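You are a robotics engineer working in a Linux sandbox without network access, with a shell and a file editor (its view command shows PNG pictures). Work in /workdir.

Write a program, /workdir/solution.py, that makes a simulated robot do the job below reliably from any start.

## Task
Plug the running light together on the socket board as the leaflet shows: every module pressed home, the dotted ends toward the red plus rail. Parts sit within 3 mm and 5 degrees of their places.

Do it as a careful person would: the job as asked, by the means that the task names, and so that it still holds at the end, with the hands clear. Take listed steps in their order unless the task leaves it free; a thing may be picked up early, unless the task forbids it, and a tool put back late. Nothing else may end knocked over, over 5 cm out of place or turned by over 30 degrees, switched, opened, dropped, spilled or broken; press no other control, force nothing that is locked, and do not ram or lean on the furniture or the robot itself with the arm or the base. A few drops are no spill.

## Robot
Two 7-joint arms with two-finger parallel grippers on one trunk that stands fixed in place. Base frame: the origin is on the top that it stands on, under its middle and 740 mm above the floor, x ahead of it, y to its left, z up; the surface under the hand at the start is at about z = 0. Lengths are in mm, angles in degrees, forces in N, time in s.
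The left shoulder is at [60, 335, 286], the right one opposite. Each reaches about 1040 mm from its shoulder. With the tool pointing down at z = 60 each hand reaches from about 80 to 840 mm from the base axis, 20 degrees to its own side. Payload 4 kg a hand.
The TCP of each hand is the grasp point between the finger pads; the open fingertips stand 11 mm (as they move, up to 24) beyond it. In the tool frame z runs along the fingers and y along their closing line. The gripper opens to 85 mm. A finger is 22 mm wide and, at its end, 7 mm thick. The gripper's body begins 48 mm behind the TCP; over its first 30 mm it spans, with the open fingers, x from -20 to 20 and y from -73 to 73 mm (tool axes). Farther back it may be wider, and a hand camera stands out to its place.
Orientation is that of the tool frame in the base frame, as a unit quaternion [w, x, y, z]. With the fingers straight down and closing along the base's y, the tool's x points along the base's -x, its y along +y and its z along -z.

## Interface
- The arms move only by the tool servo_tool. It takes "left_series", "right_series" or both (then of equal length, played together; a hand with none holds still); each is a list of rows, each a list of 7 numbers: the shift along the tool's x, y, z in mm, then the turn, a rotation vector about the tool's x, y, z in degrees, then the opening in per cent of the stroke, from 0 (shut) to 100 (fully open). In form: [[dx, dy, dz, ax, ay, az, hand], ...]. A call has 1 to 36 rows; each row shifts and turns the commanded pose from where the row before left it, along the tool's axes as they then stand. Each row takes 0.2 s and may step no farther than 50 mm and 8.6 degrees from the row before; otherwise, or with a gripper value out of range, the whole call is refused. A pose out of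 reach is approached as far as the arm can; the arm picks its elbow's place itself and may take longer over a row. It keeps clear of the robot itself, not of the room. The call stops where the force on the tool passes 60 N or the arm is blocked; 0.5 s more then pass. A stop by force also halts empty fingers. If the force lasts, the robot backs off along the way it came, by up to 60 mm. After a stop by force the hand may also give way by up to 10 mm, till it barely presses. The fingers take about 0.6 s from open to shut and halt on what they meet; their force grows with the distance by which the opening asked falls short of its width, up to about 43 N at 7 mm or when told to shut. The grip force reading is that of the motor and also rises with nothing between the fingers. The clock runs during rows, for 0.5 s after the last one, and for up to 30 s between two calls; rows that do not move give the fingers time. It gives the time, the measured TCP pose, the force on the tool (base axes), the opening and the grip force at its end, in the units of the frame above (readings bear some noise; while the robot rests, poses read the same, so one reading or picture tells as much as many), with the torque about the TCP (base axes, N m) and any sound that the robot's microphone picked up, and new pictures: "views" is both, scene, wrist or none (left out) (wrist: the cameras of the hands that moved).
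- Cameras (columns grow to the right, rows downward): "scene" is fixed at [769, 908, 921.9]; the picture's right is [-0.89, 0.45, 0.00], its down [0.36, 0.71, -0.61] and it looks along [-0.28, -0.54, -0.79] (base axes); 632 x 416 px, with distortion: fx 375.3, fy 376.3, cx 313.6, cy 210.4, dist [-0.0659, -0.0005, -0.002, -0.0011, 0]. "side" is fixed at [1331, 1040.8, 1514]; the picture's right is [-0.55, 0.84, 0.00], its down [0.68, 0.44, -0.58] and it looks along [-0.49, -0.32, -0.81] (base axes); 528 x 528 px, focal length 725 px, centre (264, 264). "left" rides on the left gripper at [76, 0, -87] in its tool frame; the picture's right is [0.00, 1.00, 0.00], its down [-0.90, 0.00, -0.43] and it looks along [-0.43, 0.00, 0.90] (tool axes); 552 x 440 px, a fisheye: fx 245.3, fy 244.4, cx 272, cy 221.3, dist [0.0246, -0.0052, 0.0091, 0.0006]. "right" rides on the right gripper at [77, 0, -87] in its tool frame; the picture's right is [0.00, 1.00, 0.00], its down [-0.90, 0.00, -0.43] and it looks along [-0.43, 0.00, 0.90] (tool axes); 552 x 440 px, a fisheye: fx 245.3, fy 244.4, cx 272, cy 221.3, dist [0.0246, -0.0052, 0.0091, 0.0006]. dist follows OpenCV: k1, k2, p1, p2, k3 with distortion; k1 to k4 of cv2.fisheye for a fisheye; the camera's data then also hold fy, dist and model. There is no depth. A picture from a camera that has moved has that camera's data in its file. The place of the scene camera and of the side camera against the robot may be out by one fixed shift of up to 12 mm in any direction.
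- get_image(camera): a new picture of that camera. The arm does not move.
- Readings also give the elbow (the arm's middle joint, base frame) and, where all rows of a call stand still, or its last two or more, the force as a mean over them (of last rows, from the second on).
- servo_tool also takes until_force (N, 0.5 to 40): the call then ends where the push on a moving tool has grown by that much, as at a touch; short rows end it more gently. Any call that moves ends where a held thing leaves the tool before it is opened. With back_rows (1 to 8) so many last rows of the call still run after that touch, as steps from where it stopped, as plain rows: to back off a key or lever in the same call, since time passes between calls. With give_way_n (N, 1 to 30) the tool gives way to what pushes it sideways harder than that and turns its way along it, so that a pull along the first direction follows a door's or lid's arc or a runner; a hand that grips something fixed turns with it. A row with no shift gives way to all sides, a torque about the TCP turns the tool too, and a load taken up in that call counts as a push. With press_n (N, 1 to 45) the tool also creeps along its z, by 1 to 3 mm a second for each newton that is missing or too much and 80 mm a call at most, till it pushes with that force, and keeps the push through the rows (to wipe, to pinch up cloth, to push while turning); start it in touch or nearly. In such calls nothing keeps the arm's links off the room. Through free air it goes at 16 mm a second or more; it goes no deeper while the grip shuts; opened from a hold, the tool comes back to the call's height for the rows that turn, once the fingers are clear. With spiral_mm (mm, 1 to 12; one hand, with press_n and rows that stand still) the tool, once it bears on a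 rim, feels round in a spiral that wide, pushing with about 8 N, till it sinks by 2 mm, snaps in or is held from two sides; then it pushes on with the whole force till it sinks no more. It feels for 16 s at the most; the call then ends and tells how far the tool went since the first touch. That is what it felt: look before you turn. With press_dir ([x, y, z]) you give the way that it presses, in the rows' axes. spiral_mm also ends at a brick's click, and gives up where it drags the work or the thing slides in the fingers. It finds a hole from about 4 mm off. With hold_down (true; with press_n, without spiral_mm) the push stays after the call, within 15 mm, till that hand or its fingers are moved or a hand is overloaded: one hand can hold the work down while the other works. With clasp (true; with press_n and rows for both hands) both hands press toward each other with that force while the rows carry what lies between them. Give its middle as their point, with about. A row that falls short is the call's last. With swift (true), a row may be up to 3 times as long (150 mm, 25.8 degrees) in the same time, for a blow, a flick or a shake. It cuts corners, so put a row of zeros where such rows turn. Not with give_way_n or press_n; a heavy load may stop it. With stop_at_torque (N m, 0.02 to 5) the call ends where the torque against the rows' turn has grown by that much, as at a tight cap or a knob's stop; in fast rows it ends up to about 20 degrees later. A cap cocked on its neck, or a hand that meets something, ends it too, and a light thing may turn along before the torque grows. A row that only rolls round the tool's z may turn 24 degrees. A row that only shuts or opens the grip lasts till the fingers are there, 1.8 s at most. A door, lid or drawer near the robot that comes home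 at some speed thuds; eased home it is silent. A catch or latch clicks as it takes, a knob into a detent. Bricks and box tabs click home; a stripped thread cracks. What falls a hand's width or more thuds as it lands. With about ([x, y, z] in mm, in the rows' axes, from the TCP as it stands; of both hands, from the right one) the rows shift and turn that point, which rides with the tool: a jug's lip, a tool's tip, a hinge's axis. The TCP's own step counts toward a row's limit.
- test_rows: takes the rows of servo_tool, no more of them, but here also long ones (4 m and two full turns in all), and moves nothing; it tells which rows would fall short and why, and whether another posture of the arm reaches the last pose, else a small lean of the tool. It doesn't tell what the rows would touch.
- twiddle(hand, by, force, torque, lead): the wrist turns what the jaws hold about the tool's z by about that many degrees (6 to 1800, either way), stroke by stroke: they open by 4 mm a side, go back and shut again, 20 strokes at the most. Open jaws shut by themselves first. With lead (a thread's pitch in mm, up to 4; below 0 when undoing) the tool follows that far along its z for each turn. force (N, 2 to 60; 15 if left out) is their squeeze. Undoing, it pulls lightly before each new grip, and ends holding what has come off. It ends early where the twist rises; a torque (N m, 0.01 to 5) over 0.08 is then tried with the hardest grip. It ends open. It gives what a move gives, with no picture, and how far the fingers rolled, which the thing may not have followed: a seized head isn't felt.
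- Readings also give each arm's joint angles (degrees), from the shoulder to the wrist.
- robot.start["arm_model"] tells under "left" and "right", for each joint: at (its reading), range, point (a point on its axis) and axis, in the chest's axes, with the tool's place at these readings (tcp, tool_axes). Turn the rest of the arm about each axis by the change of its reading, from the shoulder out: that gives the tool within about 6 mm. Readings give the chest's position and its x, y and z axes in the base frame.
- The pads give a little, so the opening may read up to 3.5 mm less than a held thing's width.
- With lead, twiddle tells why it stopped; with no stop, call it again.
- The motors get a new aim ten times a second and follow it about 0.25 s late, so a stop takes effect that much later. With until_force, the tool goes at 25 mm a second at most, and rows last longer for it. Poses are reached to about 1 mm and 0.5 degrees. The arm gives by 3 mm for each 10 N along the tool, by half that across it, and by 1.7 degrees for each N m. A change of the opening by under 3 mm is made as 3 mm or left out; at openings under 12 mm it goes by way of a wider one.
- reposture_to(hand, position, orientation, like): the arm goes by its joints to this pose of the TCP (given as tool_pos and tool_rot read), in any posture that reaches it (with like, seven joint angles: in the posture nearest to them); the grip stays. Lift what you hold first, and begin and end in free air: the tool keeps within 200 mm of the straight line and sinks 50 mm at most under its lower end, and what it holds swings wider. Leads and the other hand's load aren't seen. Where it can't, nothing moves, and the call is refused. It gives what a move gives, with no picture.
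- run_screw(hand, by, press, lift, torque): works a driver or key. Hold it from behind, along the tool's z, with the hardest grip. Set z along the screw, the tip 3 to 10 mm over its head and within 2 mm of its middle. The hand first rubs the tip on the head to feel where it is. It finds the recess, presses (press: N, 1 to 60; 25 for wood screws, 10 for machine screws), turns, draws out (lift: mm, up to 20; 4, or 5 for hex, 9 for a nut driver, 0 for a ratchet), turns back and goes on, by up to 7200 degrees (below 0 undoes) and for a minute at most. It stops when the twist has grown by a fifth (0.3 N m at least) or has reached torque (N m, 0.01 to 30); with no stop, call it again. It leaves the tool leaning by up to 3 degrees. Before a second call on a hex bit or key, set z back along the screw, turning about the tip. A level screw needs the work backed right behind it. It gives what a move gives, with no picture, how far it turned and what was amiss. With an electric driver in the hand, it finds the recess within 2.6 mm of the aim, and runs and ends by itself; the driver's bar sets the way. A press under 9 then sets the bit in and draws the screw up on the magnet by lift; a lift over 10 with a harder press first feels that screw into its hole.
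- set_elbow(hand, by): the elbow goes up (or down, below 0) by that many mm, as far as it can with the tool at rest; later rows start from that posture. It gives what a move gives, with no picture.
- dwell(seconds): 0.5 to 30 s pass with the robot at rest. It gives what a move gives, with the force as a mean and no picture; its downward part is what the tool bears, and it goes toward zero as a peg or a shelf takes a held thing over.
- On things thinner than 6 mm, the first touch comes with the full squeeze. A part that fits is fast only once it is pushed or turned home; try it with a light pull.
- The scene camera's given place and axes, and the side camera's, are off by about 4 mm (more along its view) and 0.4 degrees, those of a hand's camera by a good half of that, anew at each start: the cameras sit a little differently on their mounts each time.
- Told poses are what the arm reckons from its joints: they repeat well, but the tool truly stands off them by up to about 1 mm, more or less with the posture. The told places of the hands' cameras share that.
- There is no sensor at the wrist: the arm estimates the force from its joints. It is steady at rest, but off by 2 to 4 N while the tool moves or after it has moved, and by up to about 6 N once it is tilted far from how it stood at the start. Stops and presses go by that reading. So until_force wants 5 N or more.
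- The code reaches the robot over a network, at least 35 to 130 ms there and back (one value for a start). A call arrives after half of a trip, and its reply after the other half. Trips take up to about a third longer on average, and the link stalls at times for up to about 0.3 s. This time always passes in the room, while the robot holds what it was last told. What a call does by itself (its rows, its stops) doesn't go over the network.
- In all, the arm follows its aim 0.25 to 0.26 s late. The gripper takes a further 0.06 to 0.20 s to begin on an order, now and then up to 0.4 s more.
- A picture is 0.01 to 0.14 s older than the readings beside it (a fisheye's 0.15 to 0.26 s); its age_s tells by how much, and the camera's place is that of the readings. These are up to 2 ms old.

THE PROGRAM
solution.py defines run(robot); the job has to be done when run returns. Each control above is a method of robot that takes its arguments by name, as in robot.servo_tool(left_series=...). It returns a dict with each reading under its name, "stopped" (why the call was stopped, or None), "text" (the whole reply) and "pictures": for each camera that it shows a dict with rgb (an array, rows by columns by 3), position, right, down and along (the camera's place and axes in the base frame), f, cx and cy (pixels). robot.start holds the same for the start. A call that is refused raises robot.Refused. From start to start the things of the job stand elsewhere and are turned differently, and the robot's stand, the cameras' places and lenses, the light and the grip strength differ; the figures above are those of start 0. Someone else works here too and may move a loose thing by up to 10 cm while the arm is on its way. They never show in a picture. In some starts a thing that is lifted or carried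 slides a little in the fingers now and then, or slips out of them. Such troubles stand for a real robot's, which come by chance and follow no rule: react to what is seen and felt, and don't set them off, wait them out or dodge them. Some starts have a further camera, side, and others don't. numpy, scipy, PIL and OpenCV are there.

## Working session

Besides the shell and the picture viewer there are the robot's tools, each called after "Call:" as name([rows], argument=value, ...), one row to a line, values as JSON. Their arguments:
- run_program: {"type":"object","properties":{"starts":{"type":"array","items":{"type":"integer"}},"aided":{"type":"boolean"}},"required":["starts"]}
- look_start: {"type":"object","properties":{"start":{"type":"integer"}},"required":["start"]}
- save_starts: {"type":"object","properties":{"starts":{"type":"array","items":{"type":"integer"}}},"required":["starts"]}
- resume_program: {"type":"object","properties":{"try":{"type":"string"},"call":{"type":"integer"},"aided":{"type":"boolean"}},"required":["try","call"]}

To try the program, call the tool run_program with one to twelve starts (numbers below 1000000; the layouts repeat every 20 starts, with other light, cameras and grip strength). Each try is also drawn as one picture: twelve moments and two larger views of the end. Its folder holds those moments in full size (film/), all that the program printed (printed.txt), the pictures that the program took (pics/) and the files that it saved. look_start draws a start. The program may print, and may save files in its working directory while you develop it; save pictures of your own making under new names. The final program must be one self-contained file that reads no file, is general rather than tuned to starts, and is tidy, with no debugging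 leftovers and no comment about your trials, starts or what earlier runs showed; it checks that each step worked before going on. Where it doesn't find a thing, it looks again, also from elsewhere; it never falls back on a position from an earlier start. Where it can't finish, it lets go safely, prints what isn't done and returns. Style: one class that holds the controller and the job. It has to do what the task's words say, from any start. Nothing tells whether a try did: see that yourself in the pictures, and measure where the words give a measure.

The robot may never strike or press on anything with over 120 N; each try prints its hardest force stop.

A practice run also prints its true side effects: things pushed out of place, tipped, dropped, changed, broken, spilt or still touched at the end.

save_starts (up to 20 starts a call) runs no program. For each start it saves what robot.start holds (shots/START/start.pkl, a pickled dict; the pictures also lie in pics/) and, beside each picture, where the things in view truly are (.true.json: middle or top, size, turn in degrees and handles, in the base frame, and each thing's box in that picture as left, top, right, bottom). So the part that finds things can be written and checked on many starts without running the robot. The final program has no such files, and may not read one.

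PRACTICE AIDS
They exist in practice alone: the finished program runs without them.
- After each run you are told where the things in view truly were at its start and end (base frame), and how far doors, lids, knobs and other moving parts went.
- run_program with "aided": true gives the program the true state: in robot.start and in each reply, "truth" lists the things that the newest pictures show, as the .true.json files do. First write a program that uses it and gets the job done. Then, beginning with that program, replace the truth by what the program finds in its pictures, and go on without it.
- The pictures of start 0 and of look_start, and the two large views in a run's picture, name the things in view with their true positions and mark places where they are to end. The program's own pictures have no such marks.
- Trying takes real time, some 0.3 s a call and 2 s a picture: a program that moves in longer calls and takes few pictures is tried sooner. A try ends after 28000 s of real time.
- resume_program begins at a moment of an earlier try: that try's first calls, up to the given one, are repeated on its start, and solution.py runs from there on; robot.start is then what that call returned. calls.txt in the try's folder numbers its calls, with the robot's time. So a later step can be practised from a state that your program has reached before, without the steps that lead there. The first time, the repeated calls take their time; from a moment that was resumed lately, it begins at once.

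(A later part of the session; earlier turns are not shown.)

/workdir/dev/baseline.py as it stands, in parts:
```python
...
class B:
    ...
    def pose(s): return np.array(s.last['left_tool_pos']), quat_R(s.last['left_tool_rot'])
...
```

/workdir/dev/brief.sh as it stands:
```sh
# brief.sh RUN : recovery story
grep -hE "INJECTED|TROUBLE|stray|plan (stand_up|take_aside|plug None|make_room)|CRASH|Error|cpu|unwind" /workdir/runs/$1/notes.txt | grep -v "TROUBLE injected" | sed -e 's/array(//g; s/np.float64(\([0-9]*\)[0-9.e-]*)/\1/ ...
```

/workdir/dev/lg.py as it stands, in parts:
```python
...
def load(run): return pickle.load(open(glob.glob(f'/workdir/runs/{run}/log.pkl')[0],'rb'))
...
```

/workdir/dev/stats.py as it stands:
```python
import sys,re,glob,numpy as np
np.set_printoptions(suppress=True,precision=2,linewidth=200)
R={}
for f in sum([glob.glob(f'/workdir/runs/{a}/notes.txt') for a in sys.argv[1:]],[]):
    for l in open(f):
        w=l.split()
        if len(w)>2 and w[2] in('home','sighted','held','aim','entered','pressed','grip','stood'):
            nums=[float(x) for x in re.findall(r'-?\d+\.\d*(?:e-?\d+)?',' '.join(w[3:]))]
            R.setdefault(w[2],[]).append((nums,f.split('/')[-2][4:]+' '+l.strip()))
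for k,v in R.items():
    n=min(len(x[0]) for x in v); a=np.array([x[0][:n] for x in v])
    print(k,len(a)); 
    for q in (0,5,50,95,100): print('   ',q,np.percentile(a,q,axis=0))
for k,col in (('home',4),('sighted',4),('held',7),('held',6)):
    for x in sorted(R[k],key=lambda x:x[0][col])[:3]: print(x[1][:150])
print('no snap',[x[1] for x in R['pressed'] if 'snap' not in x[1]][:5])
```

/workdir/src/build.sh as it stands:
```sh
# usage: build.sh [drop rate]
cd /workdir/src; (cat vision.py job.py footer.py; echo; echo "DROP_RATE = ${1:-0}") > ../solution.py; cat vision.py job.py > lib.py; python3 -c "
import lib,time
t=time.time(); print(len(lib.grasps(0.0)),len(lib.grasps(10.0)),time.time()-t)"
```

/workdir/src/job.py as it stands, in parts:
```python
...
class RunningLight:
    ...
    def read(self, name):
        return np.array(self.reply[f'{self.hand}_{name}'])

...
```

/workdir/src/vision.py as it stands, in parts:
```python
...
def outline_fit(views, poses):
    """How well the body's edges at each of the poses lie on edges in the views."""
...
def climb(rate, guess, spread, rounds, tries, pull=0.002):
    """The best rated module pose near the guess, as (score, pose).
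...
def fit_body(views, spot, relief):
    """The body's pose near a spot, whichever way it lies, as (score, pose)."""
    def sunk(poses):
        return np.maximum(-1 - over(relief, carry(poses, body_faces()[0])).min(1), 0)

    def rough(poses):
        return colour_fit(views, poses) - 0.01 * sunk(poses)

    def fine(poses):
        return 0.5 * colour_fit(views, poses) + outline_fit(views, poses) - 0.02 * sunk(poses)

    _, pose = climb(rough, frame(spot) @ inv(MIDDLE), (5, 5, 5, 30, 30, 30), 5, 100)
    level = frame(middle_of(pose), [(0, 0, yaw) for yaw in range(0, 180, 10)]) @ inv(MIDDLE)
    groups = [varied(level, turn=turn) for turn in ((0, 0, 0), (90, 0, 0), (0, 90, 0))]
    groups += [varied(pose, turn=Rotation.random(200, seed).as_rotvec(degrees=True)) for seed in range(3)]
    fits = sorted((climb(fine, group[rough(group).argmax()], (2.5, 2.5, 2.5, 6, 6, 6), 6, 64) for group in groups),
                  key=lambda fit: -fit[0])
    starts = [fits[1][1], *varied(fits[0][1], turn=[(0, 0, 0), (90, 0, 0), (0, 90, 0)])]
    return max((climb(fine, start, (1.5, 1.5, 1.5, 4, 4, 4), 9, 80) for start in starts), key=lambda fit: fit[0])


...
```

```bash
cd /workdir/src; python3 - <<'E'
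v=open('vision.py').read()
def sub(a,b):
    global v
    assert v.count(a)==1,(v.count(a),a)
    v=v.replace(a,b)
sub('''    return max((climb(fine, start, (1.5, 1.5, 1.5, 4, 4, 4), 9, 80) for start in starts), key=lambda fit: fit[0])
''','''    score, pose = max((climb(fine, start, (1.5, 1.5, 1.5, 4, 4, 4), 9, 80) for start in starts), key=lambda fit: fit[0])
    # The right colour without clear edges is no module.
    return min(score, 1.45 * outline_fit(views, pose[None])[0]), pose
''')
open('vision.py','w').write(v)
E
sh build.sh -1
```

```text
21132 16452 0.9965023994445801
```

Call:
run_program(starts=[14])

```text
start 14: the program ran to its end; ended at 480 s after 186 calls; force stops 0; side effects: none; picture: runs/012_start14/film.png
truly, at the start (base frame, mm): fuse module middle [759.0, 502.0, 28.0], turned -135.0 degrees; orange resistor module middle [406.0, 221.0, 28.0], turned -135.0 degrees; brown resistor module middle [687.0, 575.0, 28.0], turned -135.0 degrees; capacitor module middle [755.0, 570.0, 28.0], turned -135.0 degrees; red lamp module middle [683.0, 642.0, 33.0], turned 45.0 degrees; link module middle [338.0, 225.0, 28.0], turned -135.0 degrees; transistor module middle [374.0, 189.0, 28.0], turned -135.0 degrees; orange resistor module middle [401.0, 289.0, 28.0], turned -135.0 degrees; brown resistor module middle [333.0, 293.0, 28.0], turned -135.0 degrees; capacitor module middle [715.0, 674.0, 28.0], turned 45.0 degrees; yellow lamp module middle [719.0, 606.0, 33.0], turned -135.0 degrees; link module middle [437.0, 253.0, 28.0], turned -135.0 degrees; transistor module middle [365.0, 325.0, 28.0], turned -135.0 degrees; orange resistor module middle [302.0, 261.0, 28.0], turned -135.0 degrees; brown resistor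 module middle [723.0, 538.0, 28.0], turned -135.0 degrees; capacitor module middle [651.0, 611.0, 28.0], turned -135.0 degrees
truly, at the end (base frame, mm): fuse module middle [759.0, 502.0, 28.0], turned -135.0 degrees; orange resistor module middle [406.0, 221.0, 28.0], turned -135.0 degrees; brown resistor module middle [687.0, 575.0, 28.0], turned -135.0 degrees; capacitor module middle [755.0, 570.0, 28.0], turned -135.0 degrees; red lamp module middle [683.0, 642.0, 33.0], turned 45.0 degrees; link module middle [338.0, 225.0, 28.0], turned -135.0 degrees; transistor module middle [374.0, 189.0, 28.0], turned -135.0 degrees; orange resistor module middle [401.0, 289.0, 28.0], turned -135.0 degrees; brown resistor module middle [333.0, 293.0, 28.0], turned -135.0 degrees; capacitor module middle [715.0, 674.0, 28.0], turned 45.0 degrees; yellow lamp module middle [719.0, 606.0, 33.0], turned -135.0 degrees; link module middle [437.0, 253.0, 28.0], turned -135.0 degrees; transistor module middle [365.0, 325.0, 28.0], turned -135.0 degrees; orange resistor module middle [302.0, 261.0, 28.0], turned -135.0 degrees; brown resistor module middle [723.0, 538.0, 28.0], turned -135.0 degrees; capacitor module middle [651.0, 611.0, 28.0], turned -135.0 degrees
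```

```bash
cd /workdir; grep -v elbow runs/012_start14/notes.txt | cut -c1-150; cd dev; python3 - <<'E'
from lg import *
L=load('012_start14')
J=np.array([d['joints'] for d in L['views']]);print(J.min(0),J.max(0))
T=np.array([d['tool'][:3,3] for d in L['views']]);print(T.min(0),T.max(0))
E
cd ../src; sh build.sh 0
```

```text
66 v11 board [562.34 414.46  25.51] [  -0.     -0.   -134.85] [-0.79 -1.18  1.41] [ 0.09 -0.28 -0.05] 19
94 v16 stray red lamp [0. 0. 0.] 0 False
124 v21 stray red lamp [0 0 0] 0 False
155 v26 stray red lamp [  0 130   0] 0 False
188 v31 stray red lamp [   0 -140    0] 0 False
219 v36 stray red lamp [-230    0    0] 0 False
250 v41 stray red lamp [230   0   0] 0 False
283 v46 stray red lamp [-230  130    0] 0 False
317 v51 stray red lamp [230 130   0] 0 False
348 v56 stray red lamp [-230 -140    0] 0 False
377 v61 stray red lamp [ 230 -140    0] 0 False
408 v66 stray red lamp [   0 -280    0] 0 False
439 v71 stray red lamp [-230 -280    0] 0.29 (array([-246.26, -117.27,   10.11]), array([ 0.01, -0.14,  0.99]))
469 v76 stray red lamp [ 230 -280    0] 0 False
469 v76 TROUBLE a red lamp was not found
480 v76 cpu 37.18
[ -72.    12.8  -29.7   18.1  -54.9   18.9 -157. ] [ 53.1  70.6  30.9 141.2  38.1 106.2  65.5]
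[-340.26 -315.26   78.59] [564.5 417.3 315.2]
21132 16452 0.9974923133850098
```

Call:
run_program(starts=[1,6,15,16,17,18,19,2])

```text
start 1: the program ran to its end; ended at 771 s after 449 calls; force stops 0; side effects: none; picture: runs/013_start1/film.png
truly, at the start (base frame, mm): fuse module middle [759.0, 502.0, 28.0], turned -135.0 degrees; orange resistor module middle [406.0, 221.0, 28.0], turned -135.0 degrees; brown resistor module middle [687.0, 575.0, 28.0], turned -135.0 degrees; capacitor module middle [755.0, 570.0, 28.0], turned -135.0 degrees; red lamp module middle [683.0, 642.0, 33.0], turned 45.0 degrees; link module middle [338.0, 225.0, 28.0], turned -135.0 degrees; transistor module middle [374.0, 189.0, 28.0], turned -135.0 degrees; orange resistor module middle [401.0, 289.0, 28.0], turned -135.0 degrees; brown resistor module middle [333.0, 293.0, 28.0], turned -135.0 degrees; capacitor module middle [715.0, 674.0, 28.0], turned 45.0 degrees; yellow lamp module middle [719.0, 606.0, 33.0], turned -135.0 degrees; link module middle [437.0, 253.0, 28.0], turned -135.0 degrees; transistor module middle [365.0, 325.0, 28.0], turned -135.0 degrees; orange resistor module middle [302.0, 261.0, 28.0], turned -135.0 degrees; brown resistor module middle [723.0, 538.0, 28.0], turned -135.0 degrees; capacitor module middle [651.0, 611.0, 28.0], turned -135.0 degrees
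truly, at the end (base frame, mm): fuse module middle [696.0, 471.0, 32.0], turned 45.0 degrees; orange resistor module middle [664.0, 439.0, 32.0], turned -135.0 degrees; brown resistor module middle [632.0, 407.0, 32.0], turned -135.0 degrees; capacitor module middle [562.0, 414.0, 32.0], turned -135.0 degrees; red lamp module middle [594.0, 445.0, 37.0], turned -135.0 degrees; link module middle [460.0, 388.0, 32.0], turned -135.0 degrees; transistor module middle [492.0, 420.0, 32.0], turned -135.0 degrees; orange resistor module middle [600.0, 375.0, 32.0], turned -135.0 degrees; brown resistor module middle [505.0, 280.0, 32.0], turned -135.0 degrees; capacitor module middle [499.0, 350.0, 32.0], turned -135.0 degrees; yellow lamp module middle [530.0, 382.0, 37.0], turned -135.0 degrees; link module middle [588.0, 516.0, 32.0], turned -135.0 degrees; transistor module middle [428.0, 357.0, 32.0], turned -135.0 degrees; orange resistor module middle [537.0, 312.0, 32.0], turned -135.0 degrees; brown resistor module middle [569.0, 344.0, 32.0], turned -135.0 degrees; capacitor module middle [626.0, 477.0, 32.0], turned -135.0 degrees
The running light is plugged together.

start 6: the program ran to its end; ended at 893 s after 551 calls; force stops 0; side effects: none; picture: runs/013_start6/film.png
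truly, at the start (base frame, mm): fuse module middle [759.0, 502.0, 28.0], turned -135.0 degrees; orange resistor module middle [406.0, 221.0, 28.0], turned -135.0 degrees; brown resistor module middle [687.0, 575.0, 28.0], turned -135.0 degrees; capacitor module middle [755.0, 570.0, 28.0], turned -135.0 degrees; red lamp module middle [683.0, 642.0, 33.0], turned 45.0 degrees; link module middle [338.0, 225.0, 28.0], turned -135.0 degrees; transistor module middle [374.0, 189.0, 28.0], turned -135.0 degrees; orange resistor module middle [401.0, 289.0, 28.0], turned -135.0 degrees; brown resistor module middle [333.0, 293.0, 28.0], turned -135.0 degrees; capacitor module middle [715.0, 674.0, 28.0], turned 45.0 degrees; yellow lamp module middle [719.0, 606.0, 33.0], turned -135.0 degrees; link module middle [437.0, 253.0, 28.0], turned -135.0 degrees; transistor module middle [365.0, 325.0, 28.0], turned -135.0 degrees; orange resistor module middle [302.0, 261.0, 28.0], turned -135.0 degrees; brown resistor module middle [723.0, 538.0, 28.0], turned -135.0 degrees; capacitor module middle [651.0, 611.0, 28.0], turned -135.0 degrees
truly, at the end (base frame, mm): fuse module middle [696.0, 471.0, 32.0], turned 45.0 degrees; orange resistor module middle [664.0, 439.0, 32.0], turned -135.0 degrees; brown resistor module middle [632.0, 407.0, 32.0], turned -135.0 degrees; capacitor module middle [562.0, 414.0, 32.0], turned -135.0 degrees; red lamp module middle [594.0, 445.0, 37.0], turned -135.0 degrees; link module middle [460.0, 389.0, 32.0], turned -135.0 degrees; transistor module middle [492.0, 420.0, 32.0], turned -135.0 degrees; orange resistor module middle [600.0, 376.0, 32.0], turned -135.0 degrees; brown resistor module middle [505.0, 280.0, 32.0],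 turned -135.0 degrees; capacitor module middle [499.0, 350.0, 32.0], turned -135.0 degrees; yellow lamp module middle [530.0, 382.0, 37.0], turned -135.0 degrees; link module middle [587.0, 516.0, 32.0], turned -135.0 degrees; transistor module middle [428.0, 357.0, 32.0], turned -135.0 degrees; orange resistor module middle [536.0, 312.0, 32.0], turned -135.0 degrees; brown resistor module middle [568.0, 344.0, 32.0], turned -135.0 degrees; capacitor module middle [626.0, 477.0, 32.0], turned -135.0 degrees
The running light is plugged together.

start 15: the program ran to its end; ended at 946 s after 512 calls; force stops 0; side effects: none; picture: runs/013_start15/film.png
truly, at the start (base frame, mm): fuse module middle [759.0, 502.0, 28.0], turned -135.0 degrees; orange resistor module middle [406.0, 221.0, 28.0], turned -135.0 degrees; brown resistor module middle [687.0, 575.0, 28.0], turned -135.0 degrees; capacitor module middle [755.0, 570.0, 28.0], turned -135.0 degrees; red lamp module middle [683.0, 642.0, 33.0], turned 45.0 degrees; link module middle [338.0, 225.0, 28.0], turned -135.0 degrees; transistor module middle [374.0, 189.0, 28.0], turned -135.0 degrees; orange resistor module middle [401.0, 289.0, 28.0], turned -135.0 degrees; brown resistor module middle [333.0, 293.0, 28.0], turned -135.0 degrees; capacitor module middle [715.0, 674.0, 28.0], turned 45.0 degrees; yellow lamp module middle [719.0, 606.0, 33.0], turned -135.0 degrees; link module middle [437.0, 253.0, 28.0], turned -135.0 degrees; transistor module middle [365.0, 325.0, 28.0], turned -135.0 degrees; orange resistor module middle [302.0, 261.0, 28.0], turned -135.0 degrees; brown resistor module middle [723.0, 538.0, 28.0], turned -135.0 degrees; capacitor module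 middle [651.0, 611.0, 28.0], turned -135.0 degrees
truly, at the end (base frame, mm): fuse module middle [696.0, 471.0, 32.0], turned 45.0 degrees; orange resistor module middle [664.0, 439.0, 32.0], turned 45.0 degrees; brown resistor module middle [632.0, 407.0, 32.0], turned -135.0 degrees; capacitor module middle [562.0, 414.0, 32.0], turned -135.0 degrees; red lamp module middle [594.0, 445.0, 37.0], turned -135.0 degrees; link module middle [460.0, 388.0, 32.0], turned -135.0 degrees; transistor module middle [492.0, 420.0, 32.0], turned -135.0 degrees; orange resistor module middle [600.0, 375.0, 32.0], turned -135.0 degrees; brown resistor module middle [505.0, 280.0, 32.0], turned -135.0 degrees; capacitor module middle [499.0, 350.0, 32.0], turned -135.0 degrees; yellow lamp module middle [530.0, 382.0, 37.0], turned -135.0 degrees; link module middle [588.0, 516.0, 32.0], turned -135.0 degrees; transistor module middle [428.0, 356.0, 32.0], turned -135.0 degrees; orange resistor module middle [537.0, 312.0, 32.0], turned -135.0 degrees; brown resistor module middle [569.0, 344.0, 32.0], turned -135.0 degrees; capacitor module middle [626.0, 477.0, 32.0], turned -135.0 degrees
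Setback: stopped in row 22 (left hand): the held thing left the tool; the commanded pose is now the measured one.
Setback: stopped in row 10 (left hand): the held thing left the tool; the commanded pose is now the measured one.
The running light is plugged together.

start 16: the program ran to its end; ended at 1548 s after 824 calls; force stops 0; side effects: none; picture: runs/013_start16/film.png
truly, at the start (base frame, mm): fuse module middle [759.0, 502.0, 28.0], turned -135.0 degrees; orange resistor module middle [406.0, 221.0, 28.0], turned -135.0 degrees; brown resistor module middle [687.0, 575.0, 28.0], turned -135.0 degrees; capacitor module middle [755.0, 570.0, 28.0], turned -135.0 degrees; red lamp module middle [683.0, 642.0, 33.0], turned 45.0 degrees; link module middle [338.0, 225.0, 28.0], turned -135.0 degrees; transistor module middle [374.0, 189.0, 28.0], turned -135.0 degrees; orange resistor module middle [401.0, 289.0, 28.0], turned -135.0 degrees; brown resistor module middle [333.0, 293.0, 28.0], turned -135.0 degrees; capacitor module middle [715.0, 674.0, 28.0], turned 45.0 degrees; yellow lamp module middle [719.0, 606.0, 33.0], turned -135.0 degrees; link module middle [437.0, 253.0, 28.0], turned -135.0 degrees; transistor module middle [365.0, 325.0, 28.0], turned -135.0 degrees; orange resistor module middle [302.0, 261.0, 28.0], turned -135.0 degrees; brown resistor module middle [723.0, 538.0, 28.0], turned -135.0 degrees; capacitor module middle [651.0, 611.0, 28.0], turned -135.0 degrees
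truly, at the end (base frame, mm): fuse module middle [696.0, 471.0, 32.0], turned 45.0 degrees; orange resistor module middle [600.0, 375.0, 32.0], turned -135.0 degrees; brown resistor module middle [632.0, 407.0, 32.0], turned -135.0 degrees; capacitor module middle [562.0, 414.0, 32.0], turned -135.0 degrees; red lamp module middle [594.0, 446.0, 37.0], turned -135.0 degrees; link module middle [460.0, 388.0, 32.0], turned -135.0 degrees; transistor module middle [492.0, 420.0, 32.0], turned -135.0 degrees; orange resistor module middle [664.0, 439.0, 32.0], turned 45.0 degrees; brown resistor module middle [505.0, 280.0, 32.0], turned -135.0 degrees; capacitor module middle [499.0, 350.0, 32.0], turned -135.0 degrees; yellow lamp module middle [530.0, 382.0, 37.0], turned -135.0 degrees; link module middle [588.0, 516.0, 32.0], turned -135.0 degrees; transistor module middle [428.0, 356.0, 32.0], turned -135.0 degrees; orange resistor module middle [537.0, 312.0, 32.0], turned -135.0 degrees; brown resistor module middle [569.0, 344.0, 32.0], turned -135.0 degrees; capacitor module middle [626.0, 477.0, 32.0], turned -135.0 degrees
Setback: stopped in row 10 (left hand): the held thing left the tool; the commanded pose is now the measured one.
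Setback: stopped in row 2 (left hand): the held thing left the tool; the commanded pose is now the measured one.
Setback: the orange resistor's pins did not find their holes.
Setback: the transistor has turned too far in the fingers.
Setback: the transistor has turned too far in the fingers.
Setback: the transistor has turned too far in the fingers.
Setback: the fingers did not get hold of the transistor.
Setback: the transistor has turned too far in the fingers.
The running light is plugged together.

start 17: the program ran to its end; ended at 752 s after 420 calls; force stops 0; side effects: none; picture: runs/013_start17/film.png
truly, at the start (base frame, mm): fuse module middle [759.0, 502.0, 28.0], turned -135.0 degrees; orange resistor module middle [406.0, 221.0, 28.0], turned -135.0 degrees; brown resistor module middle [687.0, 575.0, 28.0], turned -135.0 degrees; capacitor module middle [755.0, 570.0, 28.0], turned -135.0 degrees; red lamp module middle [683.0, 642.0, 33.0], turned 45.0 degrees; link module middle [338.0, 225.0, 28.0], turned -135.0 degrees; transistor module middle [374.0, 189.0, 28.0], turned -135.0 degrees; orange resistor module middle [401.0, 289.0, 28.0], turned -135.0 degrees; brown resistor module middle [333.0, 293.0, 28.0], turned -135.0 degrees; capacitor module middle [715.0, 674.0, 28.0], turned 45.0 degrees; yellow lamp module middle [719.0, 606.0, 33.0], turned -135.0 degrees; link module middle [437.0, 253.0, 28.0], turned -135.0 degrees; transistor module middle [365.0, 325.0, 28.0], turned -135.0 degrees; orange resistor module middle [302.0, 261.0, 28.0], turned -135.0 degrees; brown resistor module middle [723.0, 538.0, 28.0], turned -135.0 degrees; capacitor module middle [651.0, 611.0, 28.0], turned -135.0 degrees
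truly, at the end (base frame, mm): fuse module middle [696.0, 471.0, 32.0], turned 45.0 degrees; orange resistor module middle [664.0, 439.0, 32.0], turned -135.0 degrees; brown resistor module middle [632.0, 407.0, 32.0], turned -135.0 degrees; capacitor module middle [562.0, 414.0, 32.0], turned -135.0 degrees; red lamp module middle [594.0, 445.0, 37.0], turned -135.0 degrees; link module middle [460.0, 388.0, 32.0], turned -135.0 degrees; transistor module middle [492.0, 420.0, 32.0], turned -135.0 degrees; orange resistor module middle [600.0, 375.0, 32.0], turned -135.0 degrees; brown resistor module middle [505.0, 280.0, 32.0], turned -135.0 degrees; capacitor module middle [499.0, 350.0, 32.0], turned -135.0 degrees; yellow lamp module middle [530.0, 382.0, 37.0], turned -135.0 degrees; link module middle [588.0, 515.0, 32.0], turned -135.0 degrees; transistor module middle [429.0, 356.0, 32.0], turned -135.0 degrees; orange resistor module middle [537.0, 312.0, 32.0], turned -135.0 degrees; brown resistor module middle [569.0, 344.0, 32.0], turned -135.0 degrees; capacitor module middle [626.0, 477.0, 32.0], turned -135.0 degrees
The running light is plugged together.

start 18: the program ran to its end; ended at 763 s after 429 calls; force stops 0; side effects: none; picture: runs/013_start18/film.png
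truly, at the start (base frame, mm): fuse module middle [759.0, 502.0, 28.0], turned -135.0 degrees; orange resistor module middle [406.0, 221.0, 28.0], turned -135.0 degrees; brown resistor module middle [687.0, 575.0, 28.0], turned -135.0 degrees; capacitor module middle [755.0, 570.0, 28.0], turned -135.0 degrees; red lamp module middle [683.0, 642.0, 33.0], turned 45.0 degrees; link module middle [338.0, 225.0, 28.0], turned -135.0 degrees; transistor module middle [374.0, 189.0, 28.0], turned -135.0 degrees; orange resistor module middle [401.0, 289.0, 28.0], turned -135.0 degrees; brown resistor module middle [333.0, 293.0, 28.0], turned -135.0 degrees; capacitor module middle [715.0, 674.0, 28.0], turned 45.0 degrees; yellow lamp module middle [719.0, 606.0, 33.0], turned -135.0 degrees; link module middle [437.0, 253.0, 28.0], turned -135.0 degrees; transistor module middle [365.0, 325.0, 28.0], turned -135.0 degrees; orange resistor module middle [302.0, 261.0, 28.0], turned -135.0 degrees; brown resistor module middle [723.0, 538.0, 28.0], turned -135.0 degrees; capacitor module middle [651.0, 611.0, 28.0], turned -135.0 degrees
truly, at the end (base frame, mm): fuse module middle [696.0, 471.0, 32.0], turned 45.0 degrees; orange resistor module middle [664.0, 439.0, 32.0], turned -135.0 degrees; brown resistor module middle [632.0, 407.0, 32.0], turned -135.0 degrees; capacitor module middle [562.0, 414.0, 32.0], turned -135.0 degrees; red lamp module middle [594.0, 446.0, 37.0], turned -135.0 degrees; link module middle [460.0, 388.0, 32.0], turned -135.0 degrees; transistor module middle [492.0, 420.0, 32.0], turned -135.0 degrees; orange resistor module middle [600.0, 376.0, 32.0], turned -135.0 degrees; brown resistor module middle [505.0, 280.0, 32.0],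 turned -135.0 degrees; capacitor module middle [499.0, 350.0, 32.0], turned -135.0 degrees; yellow lamp module middle [530.0, 382.0, 37.0], turned -135.0 degrees; link module middle [587.0, 516.0, 32.0], turned -135.0 degrees; transistor module middle [428.0, 356.0, 32.0], turned -135.0 degrees; orange resistor module middle [537.0, 312.0, 32.0], turned -135.0 degrees; brown resistor module middle [568.0, 344.0, 32.0], turned -135.0 degrees; capacitor module middle [626.0, 477.0, 32.0], turned -135.0 degrees
The running light is plugged together.

start 19: the program ran to its end; ended at 852 s after 487 calls; force stops 0; side effects: none; picture: runs/013_start19/film.png
truly, at the start (base frame, mm): fuse module middle [759.0, 502.0, 28.0], turned -135.0 degrees; orange resistor module middle [406.0, 221.0, 28.0], turned -135.0 degrees; brown resistor module middle [687.0, 575.0, 28.0], turned -135.0 degrees; capacitor module middle [755.0, 570.0, 28.0], turned -135.0 degrees; red lamp module middle [683.0, 642.0, 33.0], turned 45.0 degrees; link module middle [338.0, 225.0, 28.0], turned -135.0 degrees; transistor module middle [374.0, 189.0, 28.0], turned -135.0 degrees; orange resistor module middle [401.0, 289.0, 28.0], turned -135.0 degrees; brown resistor module middle [333.0, 293.0, 28.0], turned -135.0 degrees; capacitor module middle [715.0, 674.0, 28.0], turned 45.0 degrees; yellow lamp module middle [719.0, 606.0, 33.0], turned -135.0 degrees; link module middle [437.0, 253.0, 28.0], turned -135.0 degrees; transistor module middle [365.0, 325.0, 28.0], turned -135.0 degrees; orange resistor module middle [302.0, 261.0, 28.0], turned -135.0 degrees; brown resistor module middle [723.0, 538.0, 28.0], turned -135.0 degrees; capacitor module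 middle [651.0, 611.0, 28.0], turned -135.0 degrees
truly, at the end (base frame, mm): fuse module middle [696.0, 471.0, 32.0], turned 45.0 degrees; orange resistor module middle [664.0, 439.0, 32.0], turned -135.0 degrees; brown resistor module middle [632.0, 407.0, 32.0], turned -135.0 degrees; capacitor module middle [562.0, 414.0, 32.0], turned -135.0 degrees; red lamp module middle [594.0, 445.0, 37.0], turned -135.0 degrees; link module middle [460.0, 388.0, 32.0], turned -135.0 degrees; transistor module middle [492.0, 420.0, 32.0], turned -135.0 degrees; orange resistor module middle [600.0, 376.0, 32.0], turned -135.0 degrees; brown resistor module middle [505.0, 280.0, 32.0], turned -135.0 degrees; capacitor module middle [499.0, 350.0, 32.0], turned -135.0 degrees; yellow lamp module middle [530.0, 382.0, 37.0], turned -135.0 degrees; link module middle [587.0, 516.0, 32.0], turned -135.0 degrees; transistor module middle [428.0, 357.0, 32.0], turned -135.0 degrees; orange resistor module middle [537.0, 312.0, 32.0], turned -135.0 degrees; brown resistor module middle [568.0, 344.0, 32.0], turned -135.0 degrees; capacitor module middle [626.0, 477.0, 32.0], turned -135.0 degrees
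Setback: the capacitor stands beside its holes.
The running light is plugged together.

start 2: the program ran to its end; ended at 1035 s after 552 calls; force stops 0; side effects: none; picture: runs/013_start2/film.png
truly, at the start (base frame, mm): fuse module middle [759.0, 502.0, 28.0], turned -135.0 degrees; orange resistor module middle [406.0, 221.0, 28.0], turned -135.0 degrees; brown resistor module middle [687.0, 575.0, 28.0], turned -135.0 degrees; capacitor module middle [755.0, 570.0, 28.0], turned -135.0 degrees; red lamp module middle [683.0, 642.0, 33.0], turned 45.0 degrees; link module middle [338.0, 225.0, 28.0], turned -135.0 degrees; transistor module middle [374.0, 189.0, 28.0], turned -135.0 degrees; orange resistor module middle [401.0, 289.0, 28.0], turned -135.0 degrees; brown resistor module middle [333.0, 293.0, 28.0], turned -135.0 degrees; capacitor module middle [715.0, 674.0, 28.0], turned 45.0 degrees; yellow lamp module middle [719.0, 606.0, 33.0], turned -135.0 degrees; link module middle [437.0, 253.0, 28.0], turned -135.0 degrees; transistor module middle [365.0, 325.0, 28.0], turned -135.0 degrees; orange resistor module middle [302.0, 261.0, 28.0], turned -135.0 degrees; brown resistor module middle [723.0, 538.0, 28.0], turned -135.0 degrees; capacitor module middle [651.0, 611.0, 28.0], turned -135.0 degrees
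truly, at the end (base frame, mm): fuse module middle [696.0, 471.0, 32.0], turned 45.0 degrees; orange resistor module middle [664.0, 439.0, 32.0], turned -135.0 degrees; brown resistor module middle [632.0, 407.0, 32.0], turned -135.0 degrees; capacitor module middle [562.0, 414.0, 32.0], turned -135.0 degrees; red lamp module middle [594.0, 445.0, 37.0], turned -135.0 degrees; link module middle [460.0, 388.0, 32.0], turned -135.0 degrees; transistor module middle [492.0, 420.0, 32.0], turned -135.0 degrees; orange resistor module middle [600.0, 376.0, 32.0], turned -135.0 degrees; brown resistor module middle [505.0, 280.0, 32.0], turned -135.0 degrees; capacitor module middle [498.0, 350.0, 32.0], turned -135.0 degrees; yellow lamp module middle [530.0, 382.0, 37.0], turned -135.0 degrees; link module middle [588.0, 516.0, 32.0], turned -135.0 degrees; transistor module middle [428.0, 357.0, 32.0], turned -135.0 degrees; orange resistor module middle [537.0, 312.0, 32.0], turned -135.0 degrees; brown resistor module middle [568.0, 344.0, 32.0], turned -135.0 degrees; capacitor module middle [626.0, 477.0, 32.0], turned -135.0 degrees
Setback: stopped in row 18 (left hand): the held thing left the tool; the commanded pose is now the measured one.
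Setback: stopped in row 15 (left hand): the held thing left the tool; the commanded pose is now the measured one.
The running light is plugged together.
```

```bash
cd /workdir; cat > dev/story.sh <<'E'
# story.sh RUN from to
awk -v a=$2 -v b=$3 '$1>=a && $1<=b' /workdir/runs/$1/notes.txt | grep -v " elbow " | sed -e 's/array(//g; s/np.float64(\([0-9]*\)[0-9.e-]*)/\1/g; s/\(\.[0-9]\)[0-9]* /\1 /g; s/,//g; s/[()]//g; s/  */ /g; s/\[ /[/g; s/ resistor//; s/ lamp//' | cut -c1-${4:-110}
E
sed -i 's/s\/\\(\\.\[0-9\]\\)\[0-9\]\* \/\\1 \/g; //' dev/story.sh; sh dev/brief.sh 013_start16 100 | grep -v cpu; echo; grep -n TROUBLE runs/013_start19/notes.txt; python3 - <<'E'
import glob,re,numpy as np
for f in sorted(glob.glob('/workdir/runs/013_*/notes.txt')):
    for l in open(f):
        if ' held [' in l:
            n=[float(x) for x in re.findall(r'-?\d+\.\d*(?:e-?\d+)?',l.split('held')[1])]
            if len(n)>=6 and (np.linalg.norm(n[:3])>3.2 or np.linalg.norm(n[3:6])>3): print(f.split('/')[-2][9:],*l.split()[:2],np.round(n[:6],0).astype(int),*n[6:])
E
```

```text
94 v13 TROUBLE stopped in row 10 left hand: the held thing left the tool; the commanded pose is now 
95 v13 TROUBLE stopped in row 2 left hand: the held thing left the tool; the commanded pose is now t
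179 v23 TROUBLE the orange's pins did not find their holes
214 v28 stray orange [-119 -188 19] 1.08 [ -85 -189 -14 ] [ 1. -0.03 0.02]
214 v28 plan stand_up True 180 55 48 [-90 54 30] 33 55
314 v35 stray orange [-119 -188 19] 0 False
344 v40 stray orange [-230 -140 0] 0 False
374 v45 stray orange [ 0 -140 0] 0.86 [89 54 14] [-0.01 -0.01 -1. ]
408 v50 stray orange [89 54 14] 0.93 [89 54 14] [ 0.02 -0.04 1. ]
412 v50 plan stand_up True 90 0 32 [90 54 30] 2 0
1050 v132 TROUBLE the transistor has turned too far in the fingers
1088 v137 stray transistor [-119 -199 19] 0.89 [-120 -200 -6.97] [-0. 1. -0.03]
1088 v137 plan stand_up True 270 45 32 [-45 -54 30] 46 45
1127 v139 TROUBLE the transistor has turned too far in the fingers
1162 v144 stray transistor [-118 -198 19] 0.91 [-115 -206 -7. ] [-0.01 1. -0.03]
1162 v144 plan stand_up True 270 45 32 [-45 -54 30] 46 45
1203 v147 TROUBLE the transistor has turned too far in the fingers
1241 v152 stray transistor [-119 -197 18] 0.91 [-123 -199 -6.78] [-0. 1. -0.02]
1241 v152 plan stand_up True 270 45 32 [-45 -54 30] 45 45
1268 v152 TROUBLE the fingers did not get hold of the transistor
1293 v157 stray transistor [-125 -214 -7.04] 0.85 [ -31 -191 -6.75] [ 0.01 1. -0.04]
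1327 v162 stray transistor [ -31 -191 -6.75] 0.91 [ -31 -192 -6.82] [-0.01 1. -0.02]
1327 v162 plan stand_up True 270 45 32 [-45 -54 30] 46 45
1377 v167 TROUBLE the transistor has turned too far in the fingers
1415 v172 stray transistor [-118 -196 18] 0.93 [-119 -204 -6.86] [-0. 1. -0.03]
1415 v172 plan stand_up True 90 -35 32 [-45 -54 30] 56 34

97:356 v50 TROUBLE the capacitor stands beside its holes
1 92 v13 [ 1  1 -4  0  0  0] 0.67 0.94 0.0
15 828 v101 [ 0  1 -5 -1  0  0] 0.62 0.88 0.0
16 91 v13 [-1 -1 -6  1  0  0] 0.69 0.9 0.01
16 244 v29 [-2 -1 -3  0 -1  0] 0.72 0.87 0.01
16 481 v58 [0 1 5 1 0 0] 0.67 0.88 0.0
16 591 v72 [ 0 -1 -6  1  0  0] 0.64 0.91 0.01
16 694 v85 [ 0 -1 -6  2  0  0] 0.61 0.95 0.02
16 969 v122 [ 0  2 -2  0  0  0] 0.57 0.88 0.0
16 1518 v180 [ 0  0 -4  1  0  0] 0.62 0.92 0.01
17 220 v29 [ 0  1 -4 -1  0  0] 0.64 0.98 0.0
17 444 v55 [ 0  1 -4  1  0  0] 0.68 0.91 -0.0
17 685 v85 [ 1  1 -5  0  1  0] 0.65 0.97 0.0
19 182 v26 [ 0  0 -4  0  0  0] 0.68 0.97 -0.0
19 353 v49 [ 0  1 -3  2  0  0] 0.63 0.97 0.01
19 505 v64 [ 0  0 -3  0  0  0] 0.61 0.84 -0.0
2 220 v29 [ 0  0 -5 -1  0  0] 0.63 0.96 0.04
2 365 v46 [ 0  0  1 -4  0  0] 0.59 0.99 0.11
2 387 v51 [ 0  2 -6  9  0  0] 0.6 0.99 0.19
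6 93 v13 [ 1  1 -5 -1  0  0] 0.65 0.92 0.0
6 370 v50 [ 1  2 -5 -1  0  0] 0.69 0.97 0.0
6 551 v73 [ 1  2 -3 -1  0  0] 0.69 0.88 0.0
6 866 v116 [ 0  2 -2 -1  0  0] 0.62 0.96 0.0
```

```bash
cd /workdir; sh dev/story.sh 013_start16 75 180 100| grep -v " aim "; echo; sh dev/story.sh 013_start16 1030 1140; echo; sh dev/story.sh 013_start19 330 360;  echo; sh dev/story.sh 013_start2 350 400
```

```text
80 v12 sighted orange [0.61 -0.37 -0.07] 0.75 0.93
86 v12 pick orange 90 0 32.00 False [0.06 0.51 -0.1 ]
87 v12 grip 19.2 [1.7 0.8 0.8]
91 v13 held [-0.52 -1.1 -6.19] [1.32 -0. 0.06] 0.69 0.90 0.01
94 v13 TROUBLE stopped in row 10 left hand: the held thing left the tool; the commanded pose is now 
95 v13 TROUBLE stopped in row 2 left hand: the held thing left the tool; the commanded pose is now t
100 v13 plan plug True 90 0 32 [90. 54. 30.] 8 0
102 v14 sighted orange [0.27 -0.25 0.4 ] 0.74 0.93
110 v14 pick orange 90 0 32.00 False [0.74 0.23 0.22]
111 v14 grip 19.2 [1.2 1.6 -0.1]
115 v15 held [-0.5 -1.92 -0.96] [1.19 -0.07 -0.11] 0.63 0.91 0.00
120 v16 held [0.16 0.39 -0.07] [0.05 -0.01 -0.07] 0.65 0.90 -0.00
123 v16 entered [2.14 -0.84 48.09] [0.4 0.6 1.5] True
130 v17 held [-0.03 -0.34 -0.11] [0.02 0.02 -0.02] 0.66 0.90 -0.00
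132 v17 entered [1.7 -0.06 47.68] [0.6 1. 0. ] True
139 v18 held [0.03 -0.16 0.13] [-0.02 0.03 0. ] 0.65 0.90 -0.00
141 v18 entered [1.73 -1.36 47.83] [0.2 2.2 0.3] True
148 v19 held [-0.06 0.23 0.07] [0.01 0.01 0.03] 0.66 0.90 -0.00
150 v19 entered [1.95 0.28 48.1 ] [-0.3 1.1 0.6] True
154 v20 held [-0.13 0.35 -0.19] [0.16 0.01 0.02] 0.66 0.90 -0.00
156 v20 entered [2.38 0.35 48. ] [-0.4 1.1 0.8] True
160 v21 held [-0.15 -0.31 -0. ] [-0.11 0.03 0.01] 0.66 0.90 -0.00
163 v21 entered [0.04 -0.18 43.81] [0.7 2. 0.7] True
167 v22 held [0.21 -0.22 0.07] [0.17 0.01 0.01] 0.65 0.90 -0.00
169 v22 entered [0.17 -1.73 43.56] [0. 0.2 1.4] True
176 v23 held [0.08 0.48 0.18] [0.13 0.04 0.05] 0.65 0.90 0.00
178 v23 entered [-0.55 0.65 43.96] [0.1 0.9 1.7] True
179 v23 TROUBLE the orange's pins did not find their holes

1042 v130 held [0.26 -0.48 2.9 ] [0.12 0.01 0.01] 0.52 0.92 0.03
1047 v131 held [-0.33 0.3 1.49] [0.23 -0.01 -0.03] 0.57 0.90 0.04
1050 v132 held [0.3 0.35 1.96] [1.81 0.01 0.06] 0.57 0.89 0.03
1050 v132 TROUBLE the transistor has turned too far in the fingers
1088 v137 stray transistor [-119.49 -199.67 19.39] 0.89 [-120.46 -200.56 -6.97] [-0. 1. -0.03]
1088 v137 plan stand_up True 270 45 32 [-45. -54. 30.] 46 45
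1112 v137 pick transistor 270 45 32.00 False [-0.92 -0.23 -0.01]
1113 v137 grip 18.9 [0.5 1.7 -1.1]
1122 v138 held [0.29 -1.78 1.08] [-1.11 0.02 0.02] 0.57 0.93 -0.00
1127 v139 held [0.18 0.69 2.04] [1.08 0. 0.02] 0.61 0.93 0.00
1127 v139 TROUBLE the transistor has turned too far in the fingers

342 v46 held [0.74 1.69 -1.8 ] [0.24 -0.02 0.01] 0.55 0.99 0.02
346 v47 held [0.13 -0.67 1.9 ] [-1.67 -0.06 0.04] 0.61 0.98 0.02
350 v48 held [-0.12 0.32 -1.69] [1.76 -0.01 -0.04] 0.57 0.99 0.06
353 v49 held [0.05 0.81 -3.4 ] [1.91 -0.01 -0.01] 0.63 0.97 0.01
353 v49 aim [0.25 0.63 17.17]
355 v49 entered [-0.95 1.08 10.64] [-2.3 -0.2 8.7] False
356 v49 pressed [-0.72 0.56 10.65] True None
356 v50 held [-0.03 -0.61 1.83] [1.2 0. 0.01] 0.61 0.99 0.00
356 v50 TROUBLE the capacitor stands beside its holes

360 v45 held [0.23 -1.67 -0.29] [-0.11 0.03 0.05] 0.67 0.98 0.01
365 v46 held [0.07 0.18 0.79] [-3.51 0.1 -0.02] 0.59 0.99 0.11
368 v47 held [-0. -0.02 0.68] [-0.91 0. -0. ] 0.62 0.99 -0.00
371 v48 held [-0.25 -0.56 2.53] [-1.4 0.1 -0.02] 0.58 0.97 0.04
371 v48 aim [-0.43 -0.11 23.5 ]
373 v48 entered [-0.56 -0.98 20.82] [0.7 1.4 1.4] True
378 v49 held [-0.19 0.02 0.12] [-2.14 0.03 0.01] 0.60 0.98 0.05
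381 v50 held [0.32 -0.24 1.27] [-2.94 0.13 0.22] 0.55 0.96 0.06
387 v51 held [-0.15 1.9 -5.53] [9.43 -0.05 0.06] 0.60 0.99 0.19
387 v51 aim [-0.22 1.16 16.68]
389 v51 entered [0.06 6.66 16.27] [0.2 1.8 0.3] True
396 v52 held [0.15 0.08 0.15] [-0.03 0.02 -0.02] 0.63 0.99 -0.00
396 v52 aim [0.44 -0.67 21.08]
398 v52 entered [-0.83 -0.48 7.68] [1.8 1.6 4.2] False
400 v52 pressed [-0.66 -0.06 1.02] True snap
```

```bash
cd /workdir; cat > dev/entries.py <<'E'
import sys,glob,re,numpy as np
np.set_printoptions(suppress=True,precision=1,linewidth=200)
num=lambda l:[float(x) for x in re.findall(r'-?\d+\.\d*(?:e-?\d+)?',l)]
E=[];tries=[];helds=[];P=[]
for f in sorted(sum([glob.glob(f'/workdir/runs/{a}/notes.txt') for a in sys.argv[1:]],[])):
    L=[l for l in open(f) if ' elbow ' not in l]; n=h=0
    for i,l in enumerate(L):
        w=l.split()
        if len(w)<3: continue
        if w[2]=='pick': n=h=0; kind=w[3]
        if w[2]=='held': h+=1
        if w[2]=='entered':
            n+=1; nxt=L[i+1].split()[2]; v=num(l)
            out='snap' if nxt=='pressed' and 'snap' in L[i+1] else nxt
            E.append((out,v[:3],v[5],'True' in l))
            if nxt in('pressed','stood'):
                tries.append(n);helds.append(h)
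                if n>1 or out=='pressed': print(f.split('/')[-2][9:],w[0],kind,'tries',n,out,end='; ')
        if w[2]=='pressed' and 'snap' in l: P.append(num(l)[:3])
print('\ntries',np.bincount(tries),'helds',np.bincount(helds))
for o in sorted({e[0] for e in E}):
    a=np.array([[*e[1],e[2],e[3]] for e in E if e[0]==o]); print(o,len(a),*[np.percentile(a,q,axis=0) for q in (0,5,50,95,100)])
P=np.array(P);print('snap at',*[np.percentile(P,q,axis=0) for q in (0,5,50,95,100)],P.std(0))
E
python3 dev/entries.py '013_*'; python3 dev/stats.py '013_*' | grep -A5 -E "^(home|sighted|held) "| cut -c1-120
```

```text
1 374 capacitor tries 1 pressed; 15 888 transistor tries 2 snap; 16 725 capacitor tries 4 pressed; 19 355 capacitor tries 1 pressed; 2 398 capacitor tries 3 snap; 2 1017 fuse tries 2 snap; 6 168 orange tries 2 snap; 6 330 capacitor tries 2 snap; 6 420 capacitor tries 8 pressed; 6 517 yellow tries 2 snap; 6 600 link tries 2 snap; 6 658 link tries 5 snap; 6 711 link tries 4 snap; 6 760 transistor tries 4 snap; 
tries [  0 140   6   1   3   1   0   0   1] helds [ 0  0 91 41 12  3  1  2  1  0  1]
TROUBLE 1 [-0.6  0.7 44.   1.7  1. ] [-0.6  0.7 44.   1.7  1. ] [-0.6  0.7 44.   1.7  1. ] [-0.6  0.7 44.   1.7  1. ] [-0.6  0.7 44.   1.7  1. ]
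held 36 [-1.7 -4.5 11.7 -1.7  0. ] [-0.8 -2.3 12.1  0.2  0. ] [ 0.2 -0.1 13.   3.2  1. ] [ 2.2  2.1 48.  13.1  1. ] [ 2.6  6.7 48.1 14.9  1. ]
pressed 4 [-0.9 -1.6  8.4  3.6  0. ] [-0.8 -1.2  8.5  4.   0. ] [-0.1  2.5  9.   6.4  0. ] [-0.1  5.  10.4  8.4  0. ] [-0.1  5.2 10.6  8.7  0. ]
snap 143 [-1.2 -1.2  7.2  0.8  0. ] [-0.6 -0.6  7.7  2.8  0. ] [-0.   0.1  9.3  5.3  0. ] [ 0.7  1.1 10.   7.6  0. ] [ 1.4  2.  11.1 11.2  0. ]
stood 5 [-1.3 -1.2  7.6  1.5  0. ] [-1.1 -1.1  7.6  2.1  0. ] [-0.  -0.1  8.9  4.8  0. ] [0.7 0.3 9.8 5.7 0. ] [0.8 0.3 9.9 5.7 0. ]
snap at [-1.2 -1.7 -4.7] [-0.7 -1.1 -2.3] [-0.1  0.4 -1. ] [0.6 1.6 0.2] [1.3 4.5 2.5] [0.4 0.9 0.9]
sighted 158
    0 [-1.22 -2.68 -1.66  0.56  0.82]
    5 [-0.66 -1.03 -0.42  0.6   0.86]
    50 [-0.03  0.01  0.68  0.7   0.95]
    95 [0.74 0.83 1.86 0.76 0.97]
    100 [1.76 2.32 2.28 0.79 0.98]
--
held 435
    0 [-2.24 -2.25 -6.19 -3.51 -1.45 -0.24  0.46  0.   -0.01]
    5 [-0.57 -1.14 -2.37 -1.39 -0.11 -0.14  0.52  0.83  0.  ]
    50 [ 0.04  0.08 -0.21 -0.02  0.01 -0.01  0.62  0.94  0.  ]
    95 [0.73 1.49 1.28 1.34 0.12 0.08 0.7  0.98 0.03]
    100 [3.06 2.44 4.73 9.43 1.25 0.22 0.74 0.99 0.84]
--
home 304
    0 [-0.77 -2.13 -2.79  0.4   0.73  0.12]
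    5 [-0.42 -0.96 -1.55  0.45  0.82  0.18]
    50 [-0.05 -0.01 -0.22  0.56  0.94  0.79]
    95 [0.49 0.96 1.37 0.67 0.97 0.97]
    100 [1.07 3.97 4.04 0.74 0.99 0.99]
```

```bash
cd /workdir; grep " board " runs/013_*/notes.txt | cut -d/ -f2- | sed 's/notes.txt//' | cut -c1-150; sh dev/story.sh 013_start6 355 425 90 | grep -v aim; sh dev/story.sh 013_start6 620 660 90 | grep -v aim
```

```text
013_start1/:69 v11 board [560.86 412.86  26.47] [  -0.     -0.   -135.32] [1.92 1.16 1.88] [-0.09  0.14  0.34] 19
013_start15/:72 v11 board [563.   413.7   24.99] [  -0.     -0.   -134.99] [ 0.27  0.17 -2.87] [-0.2  -0.12  0.08] 19
013_start16/:68 v11 board [561.01 413.41  24.49] [  -0.     -0.   -134.89] [-2.67  0.25  0.45] [0.01 0.19 0.21] 19
013_start17/:69 v11 board [562.58 413.14  25.  ] [  -0.     -0.   -134.86] [-0.93  0.2  -0.8 ] [-0.41 -0.08 -0.2 ] 19
013_start18/:72 v11 board [562.34 413.21  23.95] [  -0.     -0.   -134.78] [0.3  0.08 1.97] [-0.04  0.28 -0.26] 19
013_start19/:68 v11 board [561.85 412.98  25.11] [  -0.     -0.   -134.99] [-0.54  1.2   2.57] [ 0.08  0.01 -0.02] 19
013_start2/:71 v11 board [561.32 414.    25.23] [  -0.    -0.  -135.1] [3.38 0.48 2.87] [ 0.07 -0.01 -0.07] 19
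013_start6/:70 v11 board [563.13 412.12  29.89] [  -0.     -0.   -135.77] [-0.48  0.49  0.09] [-0.3  -0.18  0.68] 19
355 v49 grip 19.1 [1.4 -0.5 3.3]
370 v50 held [0.51 2.06 -4.82] [-1.31 0.04 -0.17] 0.69 0.97 0.00
376 v51 held [0.27 0.17 -0.66] [-0.11 0.01 -0.11] 0.67 0.97 0.00
378 v51 entered [-0.19 0.3 12.86] [-3.5 0.5 12.8] False
381 v52 held [0.2 -0.07 0.24] [-0.05 0.04 -0.12] 0.67 0.98 -0.00
384 v52 entered [0.01 0.2 12.98] [-0.9 0. 3.9] True
387 v53 held [-0.29 -0.28 -0.06] [0. 0.03 -0.07] 0.67 0.98 -0.00
389 v53 entered [-0.56 -2.63 12.82] [-1.1 0.9 4.1] True
392 v54 held [0.01 0.76 -2.12] [-0.33 0. -0.09] 0.65 0.98 -0.00
395 v55 held [0.22 -0.31 -0.07] [-0.16 0.04 -0.08] 0.63 0.98 -0.00
398 v55 entered [0.15 2.27 12.92] [-3.7 -1.3 12.5] False
401 v56 held [-0.04 0.03 -0.22] [-0.03 0.02 -0.1 ] 0.67 0.98 -0.00
403 v56 entered [2.61 -0.8 12.7 ] [-0.3 -0.2 1.3] True
406 v57 held [-0.57 -0.01 -0.23] [-0.04 -0.03 -0.04] 0.65 0.98 -0.00
409 v57 entered [-1.73 0.49 12.17] [-3.4 0. 12.7] False
412 v58 held [0.04 0.28 0.17] [0.19 0.02 -0. ] 0.63 0.97 -0.00
414 v58 entered [0.27 -4.52 12.72] [-0.5 -0.7 3.4] True
418 v59 held [0.36 -0.04 0.29] [0.02 0.03 -0.03] 0.63 0.98 -0.00
420 v59 entered [-0.14 5.15 8.42] [0.5 -0.6 6.4] False
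422 v59 pressed [-0.14 5.14 0.72] True None
422 v60 held [-0.07 -0.02 -0.13] [-0.17 0.02 0.01] 0.56 0.98 0.02
425 v60 pressed [-0.29 4.49 -2.11] True snap
620 v84 held [0.51 0.35 0.27] [-0.99 0.11 -0.22] 0.65 0.95 0.00
625 v85 held [0.1 0.75 -0.06] [-0.12 -0.01 -0.13] 0.55 0.95 0.00
627 v85 entered [0.25 0.23 13.21] [-0.1 -0.9 3.7] True
633 v86 held [-0.16 -0.17 0.04] [-0.2 -0.03 -0.08] 0.55 0.94 0.00
636 v86 entered [0.3 -0.14 12.65] [-0.3 -0.7 2. ] True
642 v87 held [0.35 0.09 -0.17] [-0.12 0.01 -0.08] 0.52 0.94 0.00
644 v87 entered [0.17 -1.96 13.08] [-2.5 -2.8 14.9] False
647 v88 held [-0.05 0.53 -0.84] [-0.41 0.01 -0.06] 0.55 0.95 0.00
650 v89 held [0.07 0.36 0.03] [-0.16 -0.06 -0.01] 0.57 0.95 -0.00
652 v89 entered [-0.13 2.05 13.48] [1. 0.3 2.9] True
656 v90 held [-0.02 -0.79 -0.09] [0.25 -0.02 -0.09] 0.58 0.94 -0.00
658 v90 entered [1.42 -0.85 8.59] [-1.8 1.5 7.1] False
660 v90 pressed [1.34 -0.37 -1.42] True snap
```

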